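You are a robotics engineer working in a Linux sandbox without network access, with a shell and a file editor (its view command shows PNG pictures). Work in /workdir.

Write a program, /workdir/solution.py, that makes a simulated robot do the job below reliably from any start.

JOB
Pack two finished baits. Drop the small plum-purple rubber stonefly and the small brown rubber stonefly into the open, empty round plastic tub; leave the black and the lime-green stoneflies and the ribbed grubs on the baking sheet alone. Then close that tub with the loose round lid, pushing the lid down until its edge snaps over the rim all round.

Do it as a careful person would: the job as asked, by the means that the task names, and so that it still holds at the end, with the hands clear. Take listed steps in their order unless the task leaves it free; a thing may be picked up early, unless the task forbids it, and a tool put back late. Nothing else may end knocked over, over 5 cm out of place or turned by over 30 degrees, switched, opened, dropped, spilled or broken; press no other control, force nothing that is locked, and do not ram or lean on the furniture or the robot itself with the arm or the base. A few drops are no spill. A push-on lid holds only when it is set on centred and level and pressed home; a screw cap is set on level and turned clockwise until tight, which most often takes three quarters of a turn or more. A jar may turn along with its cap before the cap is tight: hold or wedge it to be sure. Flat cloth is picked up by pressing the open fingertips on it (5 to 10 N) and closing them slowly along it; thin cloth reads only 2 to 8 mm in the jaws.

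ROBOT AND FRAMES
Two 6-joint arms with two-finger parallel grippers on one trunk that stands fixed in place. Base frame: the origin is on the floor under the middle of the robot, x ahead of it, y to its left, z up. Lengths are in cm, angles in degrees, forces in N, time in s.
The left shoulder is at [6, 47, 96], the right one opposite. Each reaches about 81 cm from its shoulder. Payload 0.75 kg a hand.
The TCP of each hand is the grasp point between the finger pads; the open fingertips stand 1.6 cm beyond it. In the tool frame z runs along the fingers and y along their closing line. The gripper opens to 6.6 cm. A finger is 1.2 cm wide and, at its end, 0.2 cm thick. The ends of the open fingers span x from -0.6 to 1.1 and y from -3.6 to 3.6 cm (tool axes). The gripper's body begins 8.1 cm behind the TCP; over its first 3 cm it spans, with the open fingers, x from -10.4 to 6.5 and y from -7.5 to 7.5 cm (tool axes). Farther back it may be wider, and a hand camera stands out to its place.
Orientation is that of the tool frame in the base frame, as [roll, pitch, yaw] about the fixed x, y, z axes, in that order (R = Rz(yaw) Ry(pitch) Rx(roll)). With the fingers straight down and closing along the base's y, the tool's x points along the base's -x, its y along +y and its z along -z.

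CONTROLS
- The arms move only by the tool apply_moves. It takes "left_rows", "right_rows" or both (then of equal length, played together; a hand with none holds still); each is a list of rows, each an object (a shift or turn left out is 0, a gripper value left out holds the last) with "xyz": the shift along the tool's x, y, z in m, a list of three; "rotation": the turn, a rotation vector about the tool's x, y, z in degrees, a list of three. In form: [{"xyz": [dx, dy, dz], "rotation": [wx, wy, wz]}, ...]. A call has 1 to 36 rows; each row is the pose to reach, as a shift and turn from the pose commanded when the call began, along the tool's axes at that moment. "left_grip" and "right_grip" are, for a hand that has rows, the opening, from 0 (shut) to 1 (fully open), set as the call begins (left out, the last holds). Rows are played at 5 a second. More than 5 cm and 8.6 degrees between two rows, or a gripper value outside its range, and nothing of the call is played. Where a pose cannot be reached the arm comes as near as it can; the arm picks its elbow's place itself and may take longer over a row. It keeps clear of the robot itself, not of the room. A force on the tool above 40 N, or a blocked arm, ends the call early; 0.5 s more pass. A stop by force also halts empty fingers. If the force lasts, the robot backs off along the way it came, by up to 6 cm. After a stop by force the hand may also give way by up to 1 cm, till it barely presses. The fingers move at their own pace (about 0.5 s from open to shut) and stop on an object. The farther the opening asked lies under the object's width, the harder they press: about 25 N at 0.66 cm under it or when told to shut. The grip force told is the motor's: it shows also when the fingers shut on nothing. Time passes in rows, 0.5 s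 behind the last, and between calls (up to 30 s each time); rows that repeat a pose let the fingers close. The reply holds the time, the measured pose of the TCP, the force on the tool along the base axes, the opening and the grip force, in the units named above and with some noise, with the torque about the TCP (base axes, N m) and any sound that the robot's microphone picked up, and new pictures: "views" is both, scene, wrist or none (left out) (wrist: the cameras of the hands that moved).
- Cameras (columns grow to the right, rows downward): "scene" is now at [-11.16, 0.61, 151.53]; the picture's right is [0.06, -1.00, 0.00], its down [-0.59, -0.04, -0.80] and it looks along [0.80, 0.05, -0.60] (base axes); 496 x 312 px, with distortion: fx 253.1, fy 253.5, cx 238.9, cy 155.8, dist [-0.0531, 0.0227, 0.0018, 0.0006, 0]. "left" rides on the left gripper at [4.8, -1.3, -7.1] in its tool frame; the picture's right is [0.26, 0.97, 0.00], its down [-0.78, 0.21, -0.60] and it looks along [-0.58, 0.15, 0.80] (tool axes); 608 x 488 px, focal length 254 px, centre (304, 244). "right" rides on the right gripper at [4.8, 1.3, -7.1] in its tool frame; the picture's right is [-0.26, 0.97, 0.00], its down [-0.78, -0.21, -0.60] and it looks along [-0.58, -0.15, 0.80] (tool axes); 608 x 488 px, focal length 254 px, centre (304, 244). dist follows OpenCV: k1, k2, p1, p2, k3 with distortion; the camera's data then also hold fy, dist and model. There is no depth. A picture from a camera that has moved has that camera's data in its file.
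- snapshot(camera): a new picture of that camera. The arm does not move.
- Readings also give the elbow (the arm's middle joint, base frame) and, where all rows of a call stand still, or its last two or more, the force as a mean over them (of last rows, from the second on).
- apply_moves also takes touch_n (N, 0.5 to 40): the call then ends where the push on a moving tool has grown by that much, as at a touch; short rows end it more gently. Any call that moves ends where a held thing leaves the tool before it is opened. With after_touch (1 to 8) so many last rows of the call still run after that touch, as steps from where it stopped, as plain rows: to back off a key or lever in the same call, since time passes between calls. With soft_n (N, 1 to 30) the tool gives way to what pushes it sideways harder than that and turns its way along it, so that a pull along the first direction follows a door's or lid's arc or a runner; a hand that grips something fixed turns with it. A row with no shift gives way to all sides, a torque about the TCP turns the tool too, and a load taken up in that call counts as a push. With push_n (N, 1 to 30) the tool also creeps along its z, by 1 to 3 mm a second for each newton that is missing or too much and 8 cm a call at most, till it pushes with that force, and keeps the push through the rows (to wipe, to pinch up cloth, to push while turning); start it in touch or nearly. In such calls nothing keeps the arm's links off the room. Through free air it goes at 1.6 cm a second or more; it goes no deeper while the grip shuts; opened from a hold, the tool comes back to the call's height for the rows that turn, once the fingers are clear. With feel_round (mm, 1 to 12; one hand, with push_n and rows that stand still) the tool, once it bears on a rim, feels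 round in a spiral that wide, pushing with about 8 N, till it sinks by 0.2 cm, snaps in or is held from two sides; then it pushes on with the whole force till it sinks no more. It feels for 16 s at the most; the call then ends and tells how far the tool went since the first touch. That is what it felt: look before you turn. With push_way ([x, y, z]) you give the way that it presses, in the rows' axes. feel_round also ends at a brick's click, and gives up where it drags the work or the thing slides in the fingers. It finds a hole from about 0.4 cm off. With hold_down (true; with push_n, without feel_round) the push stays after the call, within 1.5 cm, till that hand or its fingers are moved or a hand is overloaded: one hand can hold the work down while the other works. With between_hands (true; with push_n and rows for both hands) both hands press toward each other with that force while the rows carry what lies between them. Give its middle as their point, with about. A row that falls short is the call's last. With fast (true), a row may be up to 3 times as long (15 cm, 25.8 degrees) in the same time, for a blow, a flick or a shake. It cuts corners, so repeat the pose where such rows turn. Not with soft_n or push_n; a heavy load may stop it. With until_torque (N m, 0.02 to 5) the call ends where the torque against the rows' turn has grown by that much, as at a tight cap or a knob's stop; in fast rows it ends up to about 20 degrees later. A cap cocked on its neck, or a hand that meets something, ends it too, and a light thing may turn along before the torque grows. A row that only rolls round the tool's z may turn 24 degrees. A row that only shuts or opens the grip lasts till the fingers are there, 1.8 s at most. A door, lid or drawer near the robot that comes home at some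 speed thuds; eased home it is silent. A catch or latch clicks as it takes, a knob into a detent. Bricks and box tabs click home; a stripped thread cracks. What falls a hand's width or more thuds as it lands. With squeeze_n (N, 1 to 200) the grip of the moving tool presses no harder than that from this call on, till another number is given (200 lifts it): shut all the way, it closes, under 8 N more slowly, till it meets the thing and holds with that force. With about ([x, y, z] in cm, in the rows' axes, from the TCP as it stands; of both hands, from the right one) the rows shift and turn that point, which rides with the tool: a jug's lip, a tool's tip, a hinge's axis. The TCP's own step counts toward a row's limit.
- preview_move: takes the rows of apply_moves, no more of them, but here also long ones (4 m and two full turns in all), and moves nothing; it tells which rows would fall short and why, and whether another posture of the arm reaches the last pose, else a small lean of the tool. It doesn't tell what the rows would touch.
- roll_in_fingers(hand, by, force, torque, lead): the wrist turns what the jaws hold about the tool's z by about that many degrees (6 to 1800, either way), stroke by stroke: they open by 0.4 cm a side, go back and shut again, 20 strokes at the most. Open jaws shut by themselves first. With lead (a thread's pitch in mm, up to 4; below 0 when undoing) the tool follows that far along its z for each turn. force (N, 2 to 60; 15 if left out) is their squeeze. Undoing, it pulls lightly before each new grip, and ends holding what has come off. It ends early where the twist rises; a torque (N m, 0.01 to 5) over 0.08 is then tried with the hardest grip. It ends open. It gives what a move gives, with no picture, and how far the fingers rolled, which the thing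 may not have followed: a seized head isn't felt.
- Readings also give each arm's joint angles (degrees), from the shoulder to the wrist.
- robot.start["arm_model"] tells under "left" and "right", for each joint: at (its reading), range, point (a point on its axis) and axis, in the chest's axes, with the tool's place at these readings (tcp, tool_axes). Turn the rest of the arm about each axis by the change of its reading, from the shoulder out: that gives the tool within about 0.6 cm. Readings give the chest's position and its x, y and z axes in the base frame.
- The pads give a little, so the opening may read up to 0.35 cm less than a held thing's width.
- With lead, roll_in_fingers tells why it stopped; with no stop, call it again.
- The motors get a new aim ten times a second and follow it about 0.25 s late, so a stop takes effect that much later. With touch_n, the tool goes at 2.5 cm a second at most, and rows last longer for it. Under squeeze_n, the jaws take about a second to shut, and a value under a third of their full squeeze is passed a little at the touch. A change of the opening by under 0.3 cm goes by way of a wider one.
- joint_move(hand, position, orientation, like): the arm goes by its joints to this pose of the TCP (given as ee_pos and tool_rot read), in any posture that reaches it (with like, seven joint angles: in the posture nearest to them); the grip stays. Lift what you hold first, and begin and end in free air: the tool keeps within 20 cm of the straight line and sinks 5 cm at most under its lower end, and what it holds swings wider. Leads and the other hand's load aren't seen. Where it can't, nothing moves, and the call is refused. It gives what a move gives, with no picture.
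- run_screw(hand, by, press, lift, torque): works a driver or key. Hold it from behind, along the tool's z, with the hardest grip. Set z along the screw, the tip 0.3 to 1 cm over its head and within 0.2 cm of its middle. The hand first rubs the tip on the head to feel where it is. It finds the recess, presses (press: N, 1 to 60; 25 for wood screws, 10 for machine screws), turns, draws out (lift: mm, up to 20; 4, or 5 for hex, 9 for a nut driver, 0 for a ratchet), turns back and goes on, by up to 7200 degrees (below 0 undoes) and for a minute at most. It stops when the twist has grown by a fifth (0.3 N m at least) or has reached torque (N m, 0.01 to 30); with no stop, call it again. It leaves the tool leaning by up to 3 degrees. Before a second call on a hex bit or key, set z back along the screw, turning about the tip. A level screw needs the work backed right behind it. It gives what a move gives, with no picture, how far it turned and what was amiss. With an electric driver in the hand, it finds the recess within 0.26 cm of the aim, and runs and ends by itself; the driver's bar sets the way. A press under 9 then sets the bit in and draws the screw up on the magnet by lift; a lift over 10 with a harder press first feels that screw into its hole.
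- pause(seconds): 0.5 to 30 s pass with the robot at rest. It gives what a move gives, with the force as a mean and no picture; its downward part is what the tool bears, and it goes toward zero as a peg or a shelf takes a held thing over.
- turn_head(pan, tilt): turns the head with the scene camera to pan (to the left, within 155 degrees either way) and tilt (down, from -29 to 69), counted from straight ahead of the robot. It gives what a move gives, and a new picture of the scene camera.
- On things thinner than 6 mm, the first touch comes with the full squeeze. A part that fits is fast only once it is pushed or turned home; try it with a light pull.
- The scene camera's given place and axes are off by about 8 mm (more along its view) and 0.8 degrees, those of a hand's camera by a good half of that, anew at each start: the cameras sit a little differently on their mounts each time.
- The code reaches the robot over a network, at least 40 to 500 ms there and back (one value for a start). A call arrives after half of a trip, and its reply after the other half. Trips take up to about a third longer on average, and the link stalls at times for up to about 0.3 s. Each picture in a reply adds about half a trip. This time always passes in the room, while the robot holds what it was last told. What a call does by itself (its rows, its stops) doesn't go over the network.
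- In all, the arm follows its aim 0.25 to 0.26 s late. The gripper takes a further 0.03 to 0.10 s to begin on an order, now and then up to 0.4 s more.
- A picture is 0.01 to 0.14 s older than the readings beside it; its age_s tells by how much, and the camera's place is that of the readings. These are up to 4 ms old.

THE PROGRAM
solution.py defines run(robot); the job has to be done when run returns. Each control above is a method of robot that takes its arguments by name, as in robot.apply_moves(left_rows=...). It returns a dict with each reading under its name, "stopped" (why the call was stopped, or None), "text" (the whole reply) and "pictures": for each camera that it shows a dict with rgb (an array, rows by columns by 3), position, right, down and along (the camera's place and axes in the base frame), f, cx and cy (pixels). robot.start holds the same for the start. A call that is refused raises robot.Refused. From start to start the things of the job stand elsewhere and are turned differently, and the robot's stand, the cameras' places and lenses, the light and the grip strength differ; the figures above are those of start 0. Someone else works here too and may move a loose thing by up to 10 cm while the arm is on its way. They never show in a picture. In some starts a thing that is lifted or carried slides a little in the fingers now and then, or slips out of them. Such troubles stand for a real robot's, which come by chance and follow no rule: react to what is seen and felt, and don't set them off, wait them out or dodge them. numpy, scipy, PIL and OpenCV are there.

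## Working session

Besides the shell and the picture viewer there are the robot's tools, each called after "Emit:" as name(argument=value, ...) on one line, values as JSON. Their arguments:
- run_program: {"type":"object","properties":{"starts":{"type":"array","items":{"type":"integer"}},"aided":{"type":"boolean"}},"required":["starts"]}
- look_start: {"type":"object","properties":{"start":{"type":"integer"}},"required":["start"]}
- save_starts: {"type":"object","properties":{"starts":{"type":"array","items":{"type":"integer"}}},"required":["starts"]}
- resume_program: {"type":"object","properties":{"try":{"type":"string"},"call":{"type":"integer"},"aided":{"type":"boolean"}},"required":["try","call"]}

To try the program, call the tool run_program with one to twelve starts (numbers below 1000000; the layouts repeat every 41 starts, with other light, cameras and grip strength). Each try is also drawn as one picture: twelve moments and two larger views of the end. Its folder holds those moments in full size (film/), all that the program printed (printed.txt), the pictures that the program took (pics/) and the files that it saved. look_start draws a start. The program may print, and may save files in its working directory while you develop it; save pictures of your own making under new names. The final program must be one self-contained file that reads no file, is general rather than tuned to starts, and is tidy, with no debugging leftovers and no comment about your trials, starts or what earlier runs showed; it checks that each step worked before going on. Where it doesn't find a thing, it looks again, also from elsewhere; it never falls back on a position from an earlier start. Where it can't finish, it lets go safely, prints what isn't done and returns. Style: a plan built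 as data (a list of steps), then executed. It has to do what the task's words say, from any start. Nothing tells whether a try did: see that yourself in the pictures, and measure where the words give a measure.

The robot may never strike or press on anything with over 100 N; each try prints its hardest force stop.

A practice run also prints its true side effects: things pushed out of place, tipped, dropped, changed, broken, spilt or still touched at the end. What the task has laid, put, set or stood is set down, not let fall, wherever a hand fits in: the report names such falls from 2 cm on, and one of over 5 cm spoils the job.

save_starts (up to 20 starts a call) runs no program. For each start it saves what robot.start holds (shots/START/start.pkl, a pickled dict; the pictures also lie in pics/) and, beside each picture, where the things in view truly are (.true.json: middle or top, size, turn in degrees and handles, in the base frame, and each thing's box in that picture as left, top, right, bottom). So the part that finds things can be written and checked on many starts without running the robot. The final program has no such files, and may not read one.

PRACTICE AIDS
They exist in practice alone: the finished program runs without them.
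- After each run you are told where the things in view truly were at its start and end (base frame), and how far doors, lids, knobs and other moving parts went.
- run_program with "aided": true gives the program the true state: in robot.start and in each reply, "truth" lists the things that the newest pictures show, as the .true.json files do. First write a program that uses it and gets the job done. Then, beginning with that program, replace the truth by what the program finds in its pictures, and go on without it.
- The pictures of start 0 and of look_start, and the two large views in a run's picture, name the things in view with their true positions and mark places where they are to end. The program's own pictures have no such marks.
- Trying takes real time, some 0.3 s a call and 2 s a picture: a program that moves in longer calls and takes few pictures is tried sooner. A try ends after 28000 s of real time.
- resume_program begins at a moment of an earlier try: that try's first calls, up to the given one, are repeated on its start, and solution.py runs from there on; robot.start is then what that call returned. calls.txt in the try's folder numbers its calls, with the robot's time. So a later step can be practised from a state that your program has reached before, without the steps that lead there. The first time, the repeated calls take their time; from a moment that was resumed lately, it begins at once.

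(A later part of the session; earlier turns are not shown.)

View /workdir/dev/b.png

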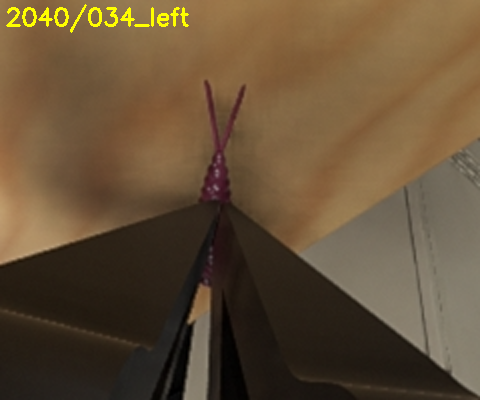

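View /workdir/dev/a.png

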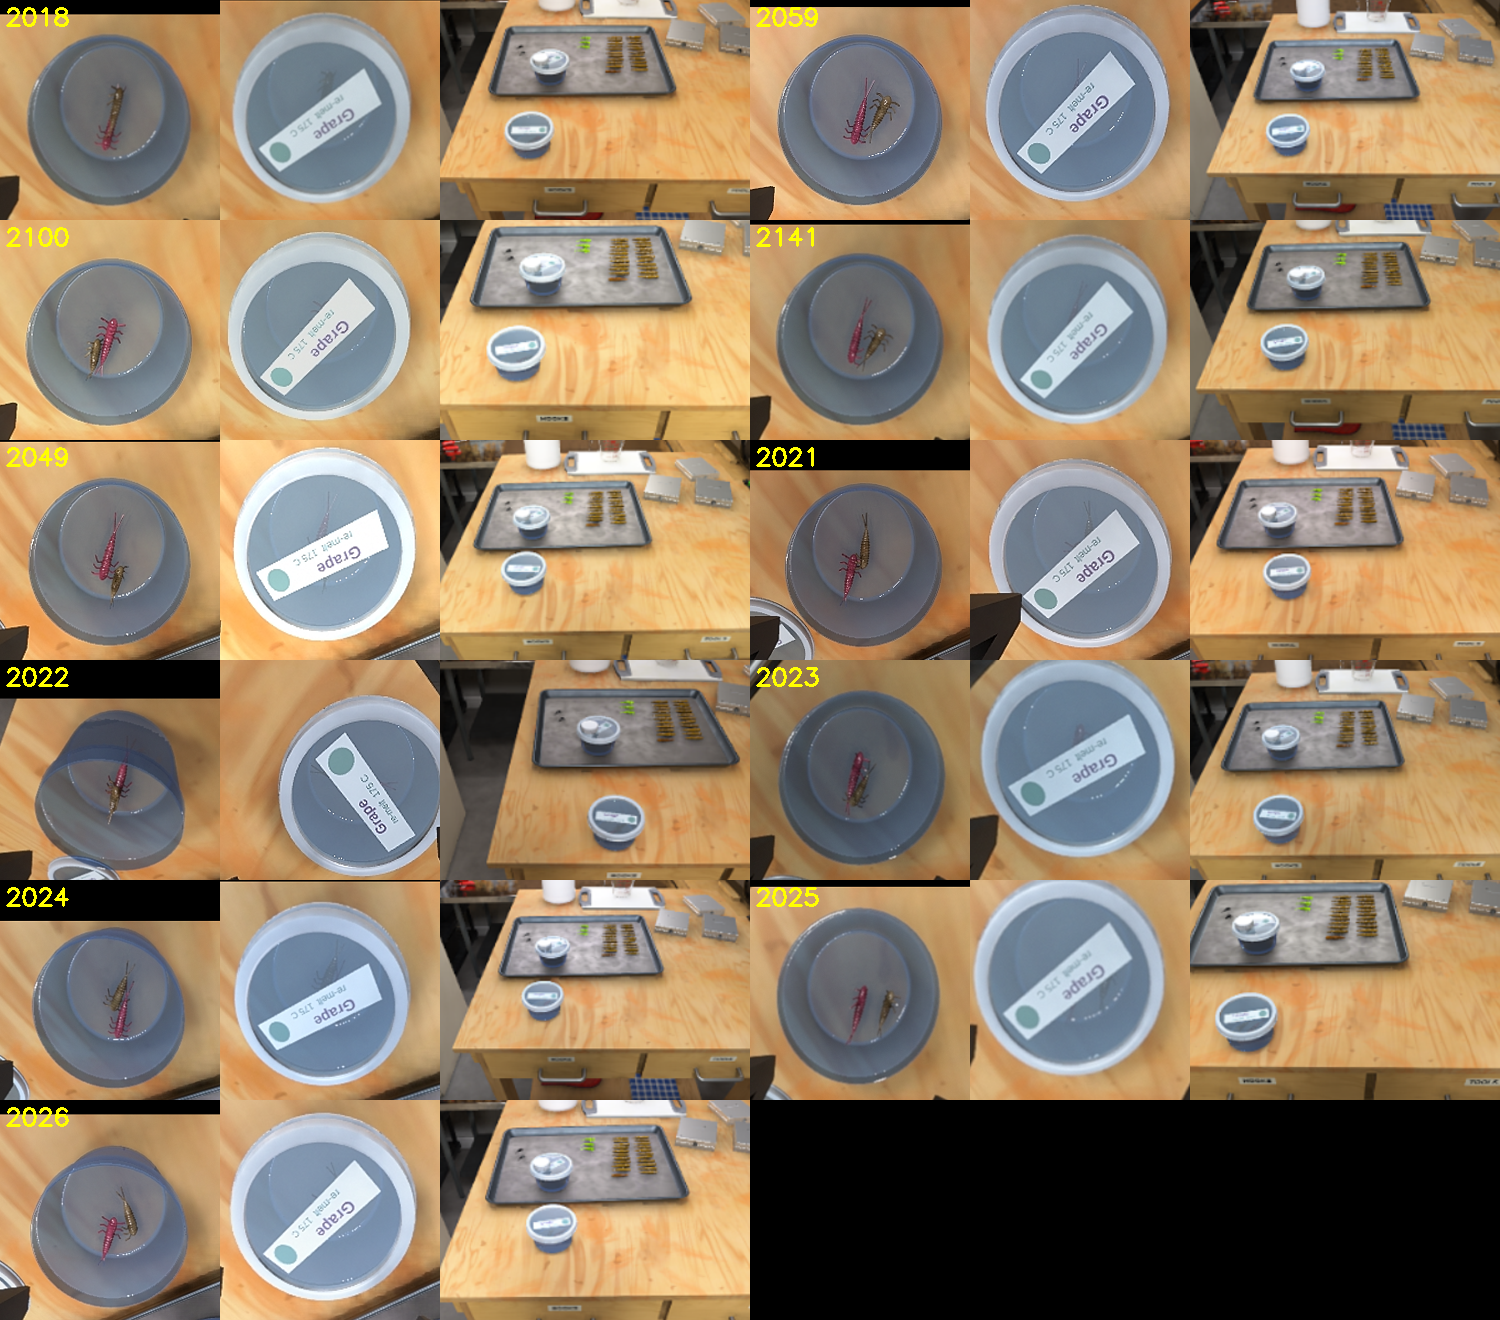

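```bash
cd /workdir && md5sum solution.py dev/final_v25.py
```

```text
6bf2fc1e1651236415314af6b31aeb62  solution.py
6bf2fc1e1651236415314af6b31aeb62  dev/final_v25.py
```

Emit:
run_program(starts=[2027,2028,2029,2030,2031,2032,2033,2034,2035,2036])

```text
start 2027: the program ran to its end; ended at 280 s after 157 calls; force stops 0; side effects: none; picture: runs/115_start2027/film.png
truly, at the start (base frame, cm): plum stonefly middle [40.5, 6.9, 94.3], turned 12.0 degrees; bait tub middle [38.0, -2.4, 97.0], turned 41.0 degrees; brown stonefly middle [52.7, 14.8, 94.3], turned 41.0 degrees; tub lid middle [47.0, -20.0, 94.6], turned -90.0 degrees; hook drawer middle [48.6, -4.6, 83.5], slid to 0.0 (shut 0.0, open 30.0); jug cap middle [66.9, 2.0, 101.2], turned -90.0 degrees
truly, at the end (base frame, cm): plum stonefly middle [37.4, -3.6, 94.7], turned -58.0 degrees; bait tub middle [37.6, -2.3, 97.0], turned 42.0 degrees; brown stonefly middle [38.8, -2.4, 94.7], turned -63.0 degrees; tool drawer middle [48.6, -47.4, 83.5], slid to 0.0 (shut 0.0, open 30.0)
truly, parts that move: hook drawer slides from 0 (shut) to 300 (open) mm: 0 at the start, 0 to 0 on the way, 0 at the end; tool drawer slides from 0 (shut) to 300 (open) mm: 0 at the start, 0 to 0 on the way, 0 at the end
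done

start 2028: the program ran to its end; ended at 299 s after 156 calls; force stops 0; side effects: none; picture: runs/115_start2028/film.png
truly, at the start (base frame, cm): plum stonefly middle [34.1, 22.5, 94.3], turned -41.0 degrees; bait tub middle [41.4, 11.6, 97.0], turned 83.0 degrees; brown stonefly middle [44.3, 31.7, 94.3], turned -67.0 degrees; jug cap middle [61.9, 17.0, 101.2], turned -90.0 degrees; tool drawer middle [43.6, -32.4, 83.5], slid to 0.0 (shut 0.0, open 30.0); tub lid middle [62.9, 14.7, 99.9], turned -90.0 degrees; plastisol puck middle [62.9, 14.7, 96.7], turned -90.0 degrees; bait tub middle [62.9, 14.7, 97.4], turned -90.0 degrees; hook drawer middle [43.6, 10.4, 83.5], slid to 0.0 (shut 0.0, open 30.0); tub lid middle [42.0, -5.0, 94.6], turned -90.0 degrees; chartreuse bottle cap middle [56.0, -82.0, 108.0], turned -90.0 degrees
truly, at the end (base frame, cm): bait tub middle [38.9, 11.5, 97.0], turned 77.0 degrees; tool drawer middle [43.6, -32.4, 83.5], slid to 0.0 (shut 0.0, open 30.0); tub lid middle [38.9, 11.5, 99.6], turned -75.0 degrees; chartreuse bottle cap middle [56.0, -82.0, 108.0], turned -90.0 degrees
truly, parts that move: tool drawer slides from 0 (shut) to 300 (open) mm: 0 at the start, 0 to 0 on the way, 0 at the end; hook drawer slides from 0 (shut) to 300 (open) mm: 0 at the start, 0 to 0 on the way, 0 at the end
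pick up the brown stonefly: the brown stonefly is no longer where it was
done

start 2029: the program ran to its end; ended at 254 s after 130 calls; force stops 0; side effects: none; picture: runs/115_start2029/film.png
truly, at the start (base frame, cm): plum stonefly middle [41.6, 20.9, 94.3], turned 64.0 degrees; bait tub middle [30.8, 10.0, 97.0], turned 91.0 degrees; brown stonefly middle [41.6, 28.6, 94.3], turned 90.0 degrees; jug cap middle [61.9, 17.0, 101.2], turned -90.0 degrees; tool drawer middle [43.6, -32.4, 83.5], slid to 0.0 (shut 0.0, open 30.0); tub lid middle [62.9, 14.7, 99.9], turned -90.0 degrees; plastisol puck middle [62.9, 14.7, 96.7], turned -90.0 degrees; bait tub middle [62.9, 14.7, 97.4], turned -90.0 degrees; hook drawer middle [43.6, 10.4, 83.5], slid to 0.0 (shut 0.0, open 30.0); tub lid middle [42.0, -5.0, 94.6], turned -90.0 degrees
truly, at the end (base frame, cm): bait tub middle [29.5, 10.5, 97.0], turned 92.0 degrees; tool drawer middle [43.6, -32.4, 83.5], slid to 0.0 (shut 0.0, open 30.0); tub lid middle [29.5, 10.5, 99.6], turned -77.0 degrees; chartreuse bottle cap middle [56.0, -82.0, 108.0], turned -90.0 degrees
truly, parts that move: tool drawer slides from 0 (shut) to 300 (open) mm: 0 at the start, 0 to 0 on the way, 0 at the end; hook drawer slides from 0 (shut) to 300 (open) mm: 0 at the start, 0 to 0 on the way, 0 at the end
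done

start 2030: the program ran to its end; ended at 330 s after 189 calls; force stops 0; side effects: none; picture: runs/115_start2030/film.png
truly, at the start (base frame, cm): plum stonefly middle [44.9, -5.1, 94.3], turned -151.0 degrees; bait tub middle [36.3, -4.5, 97.0], turned -179.0 degrees; brown stonefly middle [32.0, 8.8, 94.3], turned 146.0 degrees; tub lid middle [42.0, -25.0, 94.6], turned -90.0 degrees; hook drawer middle [43.6, -9.6, 83.5], slid to 0.0 (shut 0.0, open 30.0); jug cap middle [61.9, -3.0, 101.2], turned -90.0 degrees; tub lid middle [62.9, -5.3, 99.9], turned -90.0 degrees; plastisol puck middle [62.9, -5.3, 96.7], turned -90.0 degrees; bait tub middle [62.9, -5.3, 97.4], turned -90.0 degrees; amber grub middle [65.3, -23.8, 94.9]
truly, at the end (base frame, cm): plum stonefly middle [38.4, -4.0, 94.7], turned -129.0 degrees; bait tub middle [36.1, -4.5, 97.0], turned -178.0 degrees; brown stonefly middle [36.6, -7.1, 94.7], turned 115.0 degrees; tool drawer middle [43.6, -52.4, 83.5], slid to 0.0 (shut 0.0, open 30.0)
truly, parts that move: hook drawer slides from 0 (shut) to 300 (open) mm: 0 at the start, 0 to 0 on the way, 0 at the end; tool drawer slides from 0 (shut) to 300 (open) mm: 0 at the start, 0 to 0 on the way, 0 at the end
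pick up the plum stonefly: the plum stonefly is not in the fingers
done

start 2031: the program ran to its end; ended at 279 s after 151 calls; force stops 0; side effects: none; picture: runs/115_start2031/film.png
truly, at the start (base frame, cm): plum stonefly middle [49.3, 17.0, 94.3], turned -63.0 degrees; bait tub middle [32.9, 13.9, 97.0], turned -152.0 degrees; brown stonefly middle [35.6, 38.8, 94.3], turned -107.0 degrees; jug cap middle [61.9, 22.0, 101.2], turned -90.0 degrees; tub lid middle [62.9, 19.7, 99.9], turned -90.0 degrees; tool drawer middle [43.6, -27.4, 83.5], slid to 0.0 (shut 0.0, open 30.0); tub lid middle [42.0, 0.0, 94.6], turned -90.0 degrees; hook drawer middle [43.6, 15.4, 83.5], slid to 0.0 (shut 0.0, open 30.0); plastisol puck middle [62.9, 19.7, 96.7], turned -90.0 degrees; bait tub middle [62.9, 19.7, 97.4], turned -90.0 degrees; chartreuse colorant bottle middle [56.0, -77.0, 100.3], turned -90.0 degrees; spare measuring cup middle [42.0, -85.4, 99.8], turned 10.0 degrees
truly, at the end (base frame, cm): bait tub middle [33.3, 13.2, 97.0], turned -153.0 degrees; tub lid middle [33.3, 13.2, 99.6], turned -73.0 degrees; chartreuse bottle cap middle [56.0, -77.0, 108.0], turned -90.0 degrees; tool drawer middle [43.6, -27.4, 83.5], slid to 0.0 (shut 0.0, open 30.0); chartreuse colorant bottle middle [56.0, -77.0, 100.3], turned -90.0 degrees; jug cap middle [61.9, 22.0, 101.2], turned -90.0 degrees; spare measuring cup middle [42.0, -85.4, 99.8], turned 10.0 degrees
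truly, parts that move: tool drawer slides from 0 (shut) to 300 (open) mm: 0 at the start, 0 to 0 on the way, 0 at the end; hook drawer slides from 0 (shut) to 300 (open) mm: 0 at the start, 0 to 0 on the way, 0 at the end
pick up the brown stonefly: the brown stonefly is no longer where it was
done

start 2032: the program ran to its end; ended at 319 s after 160 calls; force stops 0; side effects: none; picture: runs/115_start2032/film.png
truly, at the start (base frame, cm): plum stonefly middle [33.6, 5.7, 94.3], turned 91.0 degrees; bait tub middle [40.6, -8.8, 97.0], turned 113.0 degrees; tub lid middle [42.0, -25.0, 94.6], turned -90.0 degrees; hook drawer middle [43.6, -9.6, 83.5], slid to 0.0 (shut 0.0, open 30.0); jug cap middle [61.9, -3.0, 101.2], turned -90.0 degrees; tub lid middle [62.9, -5.3, 99.9], turned -90.0 degrees; plastisol puck middle [62.9, -5.3, 96.7], turned -90.0 degrees; bait tub middle [62.9, -5.3, 97.4], turned -90.0 degrees; amber grub middle [65.3, -23.8, 94.9]; olive grub middle [68.0, -24.6, 94.9], turned -88.0 degrees
truly, at the end (base frame, cm): plum stonefly middle [39.5, -7.0, 94.7], turned 50.0 degrees; bait tub middle [39.3, -8.2, 97.0], turned 112.0 degrees; brown stonefly middle [40.4, -10.4, 94.7], turned 120.0 degrees; tool drawer middle [43.6, -52.4, 83.5], slid to 0.0 (shut 0.0, open 30.0); tub lid middle [39.3, -8.2, 99.6], turned -84.0 degrees
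truly, parts that move: hook drawer slides from 0 (shut) to 300 (open) mm: 0 at the start, 0 to 0 on the way, 0 at the end; tool drawer slides from 0 (shut) to 300 (open) mm: 0 at the start, 0 to 0 on the way, 0 at the end
pick up the plum stonefly: the plum stonefly is no longer where it was
done

start 2033: the program ran to its end; ended at 270 s after 143 calls; force stops 0; side effects: none; picture: runs/115_start2033/film.png
truly, at the start (base frame, cm): plum stonefly middle [36.9, -6.8, 94.3], turned 129.0 degrees; bait tub middle [45.2, -7.5, 97.0], turned 93.0 degrees; brown stonefly middle [44.4, 14.3, 94.3], turned -133.0 degrees; tub lid middle [42.0, -25.0, 94.6], turned -90.0 degrees; hook drawer middle [43.6, -9.6, 83.5], slid to 0.0 (shut 0.0, open 30.0); jug cap middle [61.9, -3.0, 101.2], turned -90.0 degrees; tub lid middle [62.9, -5.3, 99.9], turned -90.0 degrees; plastisol puck middle [62.9, -5.3, 96.7], turned -90.0 degrees; bait tub middle [62.9, -5.3, 97.4], turned -90.0 degrees; amber grub middle [65.3, -23.8, 94.9]
truly, at the end (base frame, cm): plum stonefly middle [44.8, -5.3, 94.7], turned -130.0 degrees; bait tub middle [44.1, -7.2, 97.0], turned 94.0 degrees; brown stonefly middle [44.8, -7.2, 95.0], turned 129.0 degrees; tool drawer middle [43.6, -52.4, 83.5], slid to 0.0 (shut 0.0, open 30.0)
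truly, parts that move: hook drawer slides from 0 (shut) to 300 (open) mm: 0 at the start, 0 to 0 on the way, 0 at the end; tool drawer slides from 0 (shut) to 300 (open) mm: 0 at the start, 0 to 0 on the way, 0 at the end
done

start 2034: the program ran to its end; ended at 273 s after 148 calls; force stops 0; side effects: none; picture: runs/115_start2034/film.png
truly, at the start (base frame, cm): plum stonefly middle [36.2, 27.8, 94.3], turned -111.0 degrees; bait tub middle [35.7, 11.5, 97.0], turned -36.0 degrees; brown stonefly middle [29.6, 30.0, 94.3], turned -79.0 degrees; jug cap middle [61.9, 17.0, 101.2], turned -90.0 degrees; tool drawer middle [43.6, -32.4, 83.5], slid to 0.0 (shut 0.0, open 30.0); tub lid middle [62.9, 14.7, 99.9], turned -90.0 degrees; plastisol puck middle [62.9, 14.7, 96.7], turned -90.0 degrees; bait tub middle [62.9, 14.7, 97.4], turned -90.0 degrees; hook drawer middle [43.6, 10.4, 83.5], slid to 0.0 (shut 0.0, open 30.0); tub lid middle [42.0, -5.0, 94.6], turned -90.0 degrees; chartreuse bottle cap middle [56.0, -82.0, 108.0], turned -90.0 degrees
truly, at the end (base frame, cm): bait tub middle [33.1, 10.9, 97.0], turned -36.0 degrees; tool drawer middle [43.6, -32.4, 83.5], slid to 0.0 (shut 0.0, open 30.0); tub lid middle [33.1, 10.9, 99.6], turned -80.0 degrees; chartreuse bottle cap middle [56.0, -82.0, 108.0], turned -90.0 degrees
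truly, parts that move: tool drawer slides from 0 (shut) to 300 (open) mm: 0 at the start, 0 to 0 on the way, 0 at the end; hook drawer slides from 0 (shut) to 300 (open) mm: 0 at the start, 0 to 0 on the way, 0 at the end
done

start 2035: the program ran to its end; ended at 260 s after 137 calls; force stops 0; side effects: none; picture: runs/115_start2035/film.png
truly, at the start (base frame, cm): plum stonefly middle [51.2, 8.3, 94.3], turned 128.0 degrees; bait tub middle [40.3, -1.7, 97.0], turned -90.0 degrees; brown stonefly middle [46.2, 15.4, 94.3], turned -10.0 degrees; tub lid middle [47.0, -20.0, 94.6], turned -90.0 degrees; hook drawer middle [48.6, -4.6, 83.5], slid to 0.0 (shut 0.0, open 30.0)
truly, at the end (base frame, cm): plum stonefly middle [40.3, -3.2, 94.7], turned 127.0 degrees; bait tub middle [39.3, -1.3, 97.0], turned -87.0 degrees; brown stonefly middle [39.0, -0.5, 94.7], turned -40.0 degrees; tool drawer middle [48.6, -47.4, 83.5], slid to 0.0 (shut 0.0, open 30.0)
truly, parts that move: hook drawer slides from 0 (shut) to 300 (open) mm: 0 at the start, 0 to 0 on the way, 0 at the end; tool drawer slides from 0 (shut) to 300 (open) mm: 0 at the start, 0 to 0 on the way, 0 at the end
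done

start 2036: the program ran to its end; ended at 343 s after 192 calls; force stops 0; side effects: none; picture: runs/115_start2036/film.png
truly, at the start (base frame, cm): plum stonefly middle [40.5, 23.2, 94.3], turned 141.0 degrees; bait tub middle [36.7, 6.9, 97.0], turned 118.0 degrees; brown stonefly middle [47.2, 5.8, 94.3], turned -86.0 degrees; tool drawer middle [48.6, -37.4, 83.5], slid to 0.0 (shut 0.0, open 30.0); tub lid middle [47.0, -10.0, 94.6], turned -90.0 degrees; hook drawer middle [48.6, 5.4, 83.5], slid to 0.0 (shut 0.0, open 30.0)
truly, at the end (base frame, cm): bait tub middle [36.3, 7.2, 97.0], turned 118.0 degrees; tool drawer middle [48.6, -37.4, 83.5], slid to 0.0 (shut 0.0, open 30.0); tub lid middle [36.3, 7.2, 99.6], turned -93.0 degrees
truly, parts that move: tool drawer slides from 0 (shut) to 300 (open) mm: 0 at the start, 0 to 0 on the way, 0 at the end; hook drawer slides from 0 (shut) to 300 (open) mm: 0 at the start, 0 to 0 on the way, 0 at the end
pick up the plum stonefly: the left arm was stopped: stopped in row 7 (left hand): the held thing left the tool; the commanded pose is now the measured one
pick up the plum stonefly: the plum stonefly has been moved
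done
```

```bash
cd /workdir && python3 dev/ver4.py runs/115_start*; md5sum solution.py runs/115_start2036/solution.py; python3 dev/lint.py; grep -nE "open\(|pickle|truth|imwrite|\.save" solution.py
```

```text
6bf2fc1e1651236415314af6b31aeb62  solution.py
6bf2fc1e1651236415314af6b31aeb62  runs/115_start2036/solution.py
1584 lines
```

View /workdir/dev/a.png

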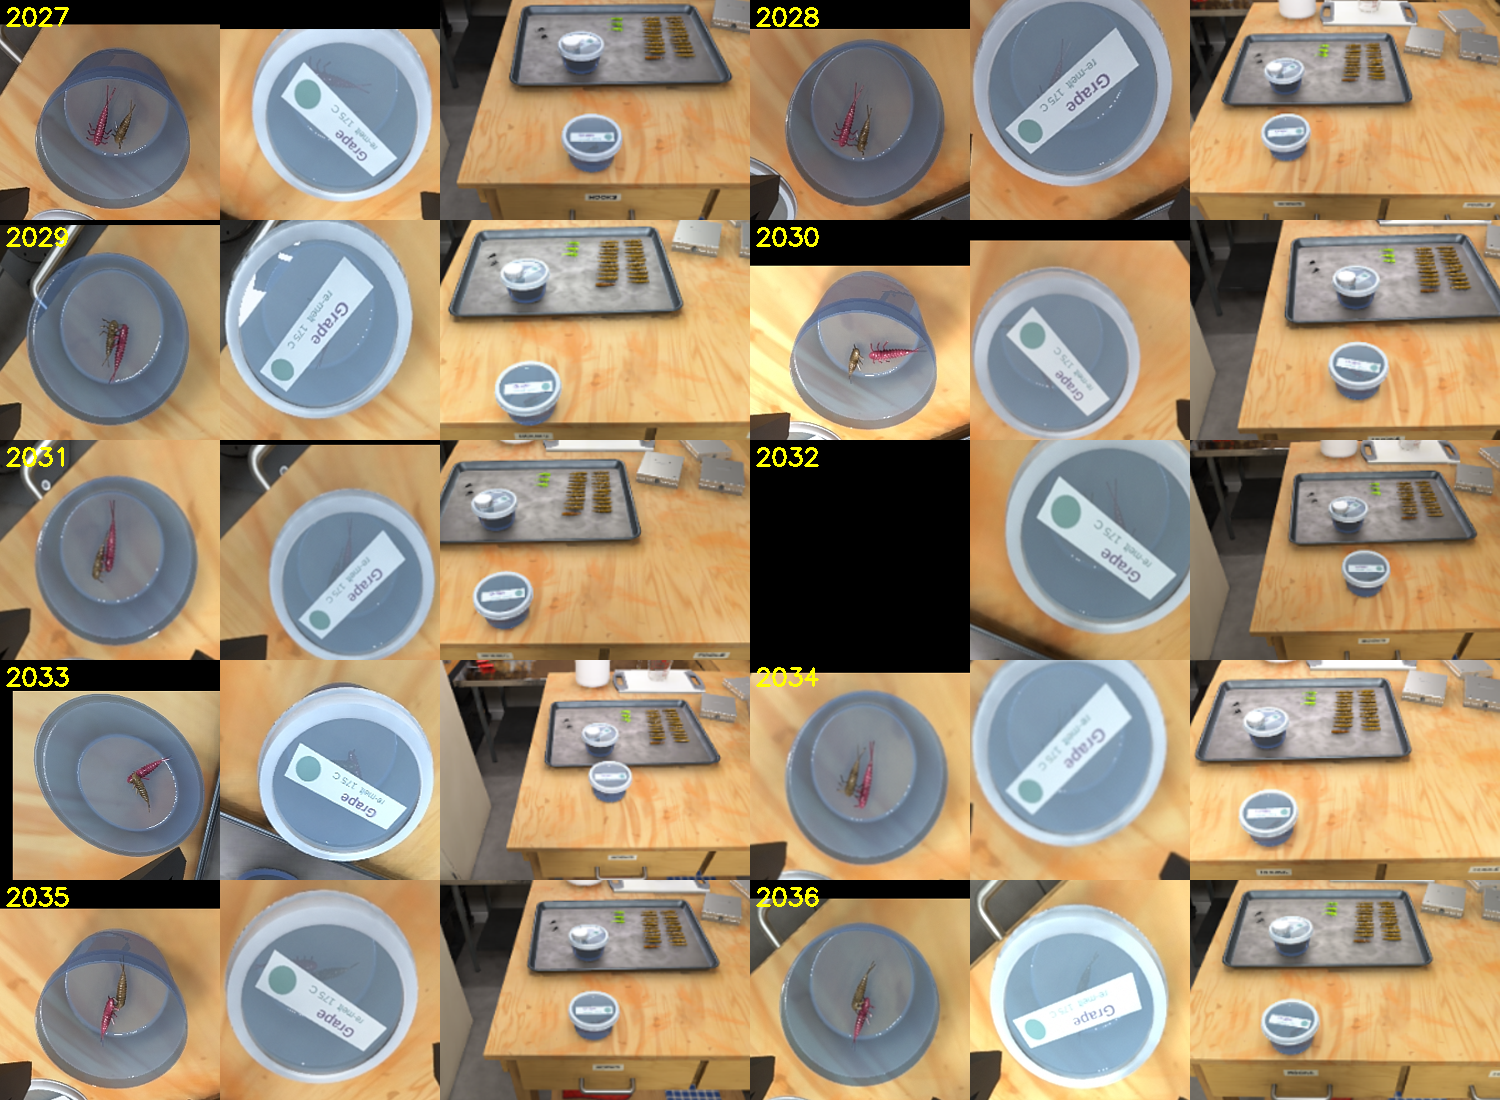

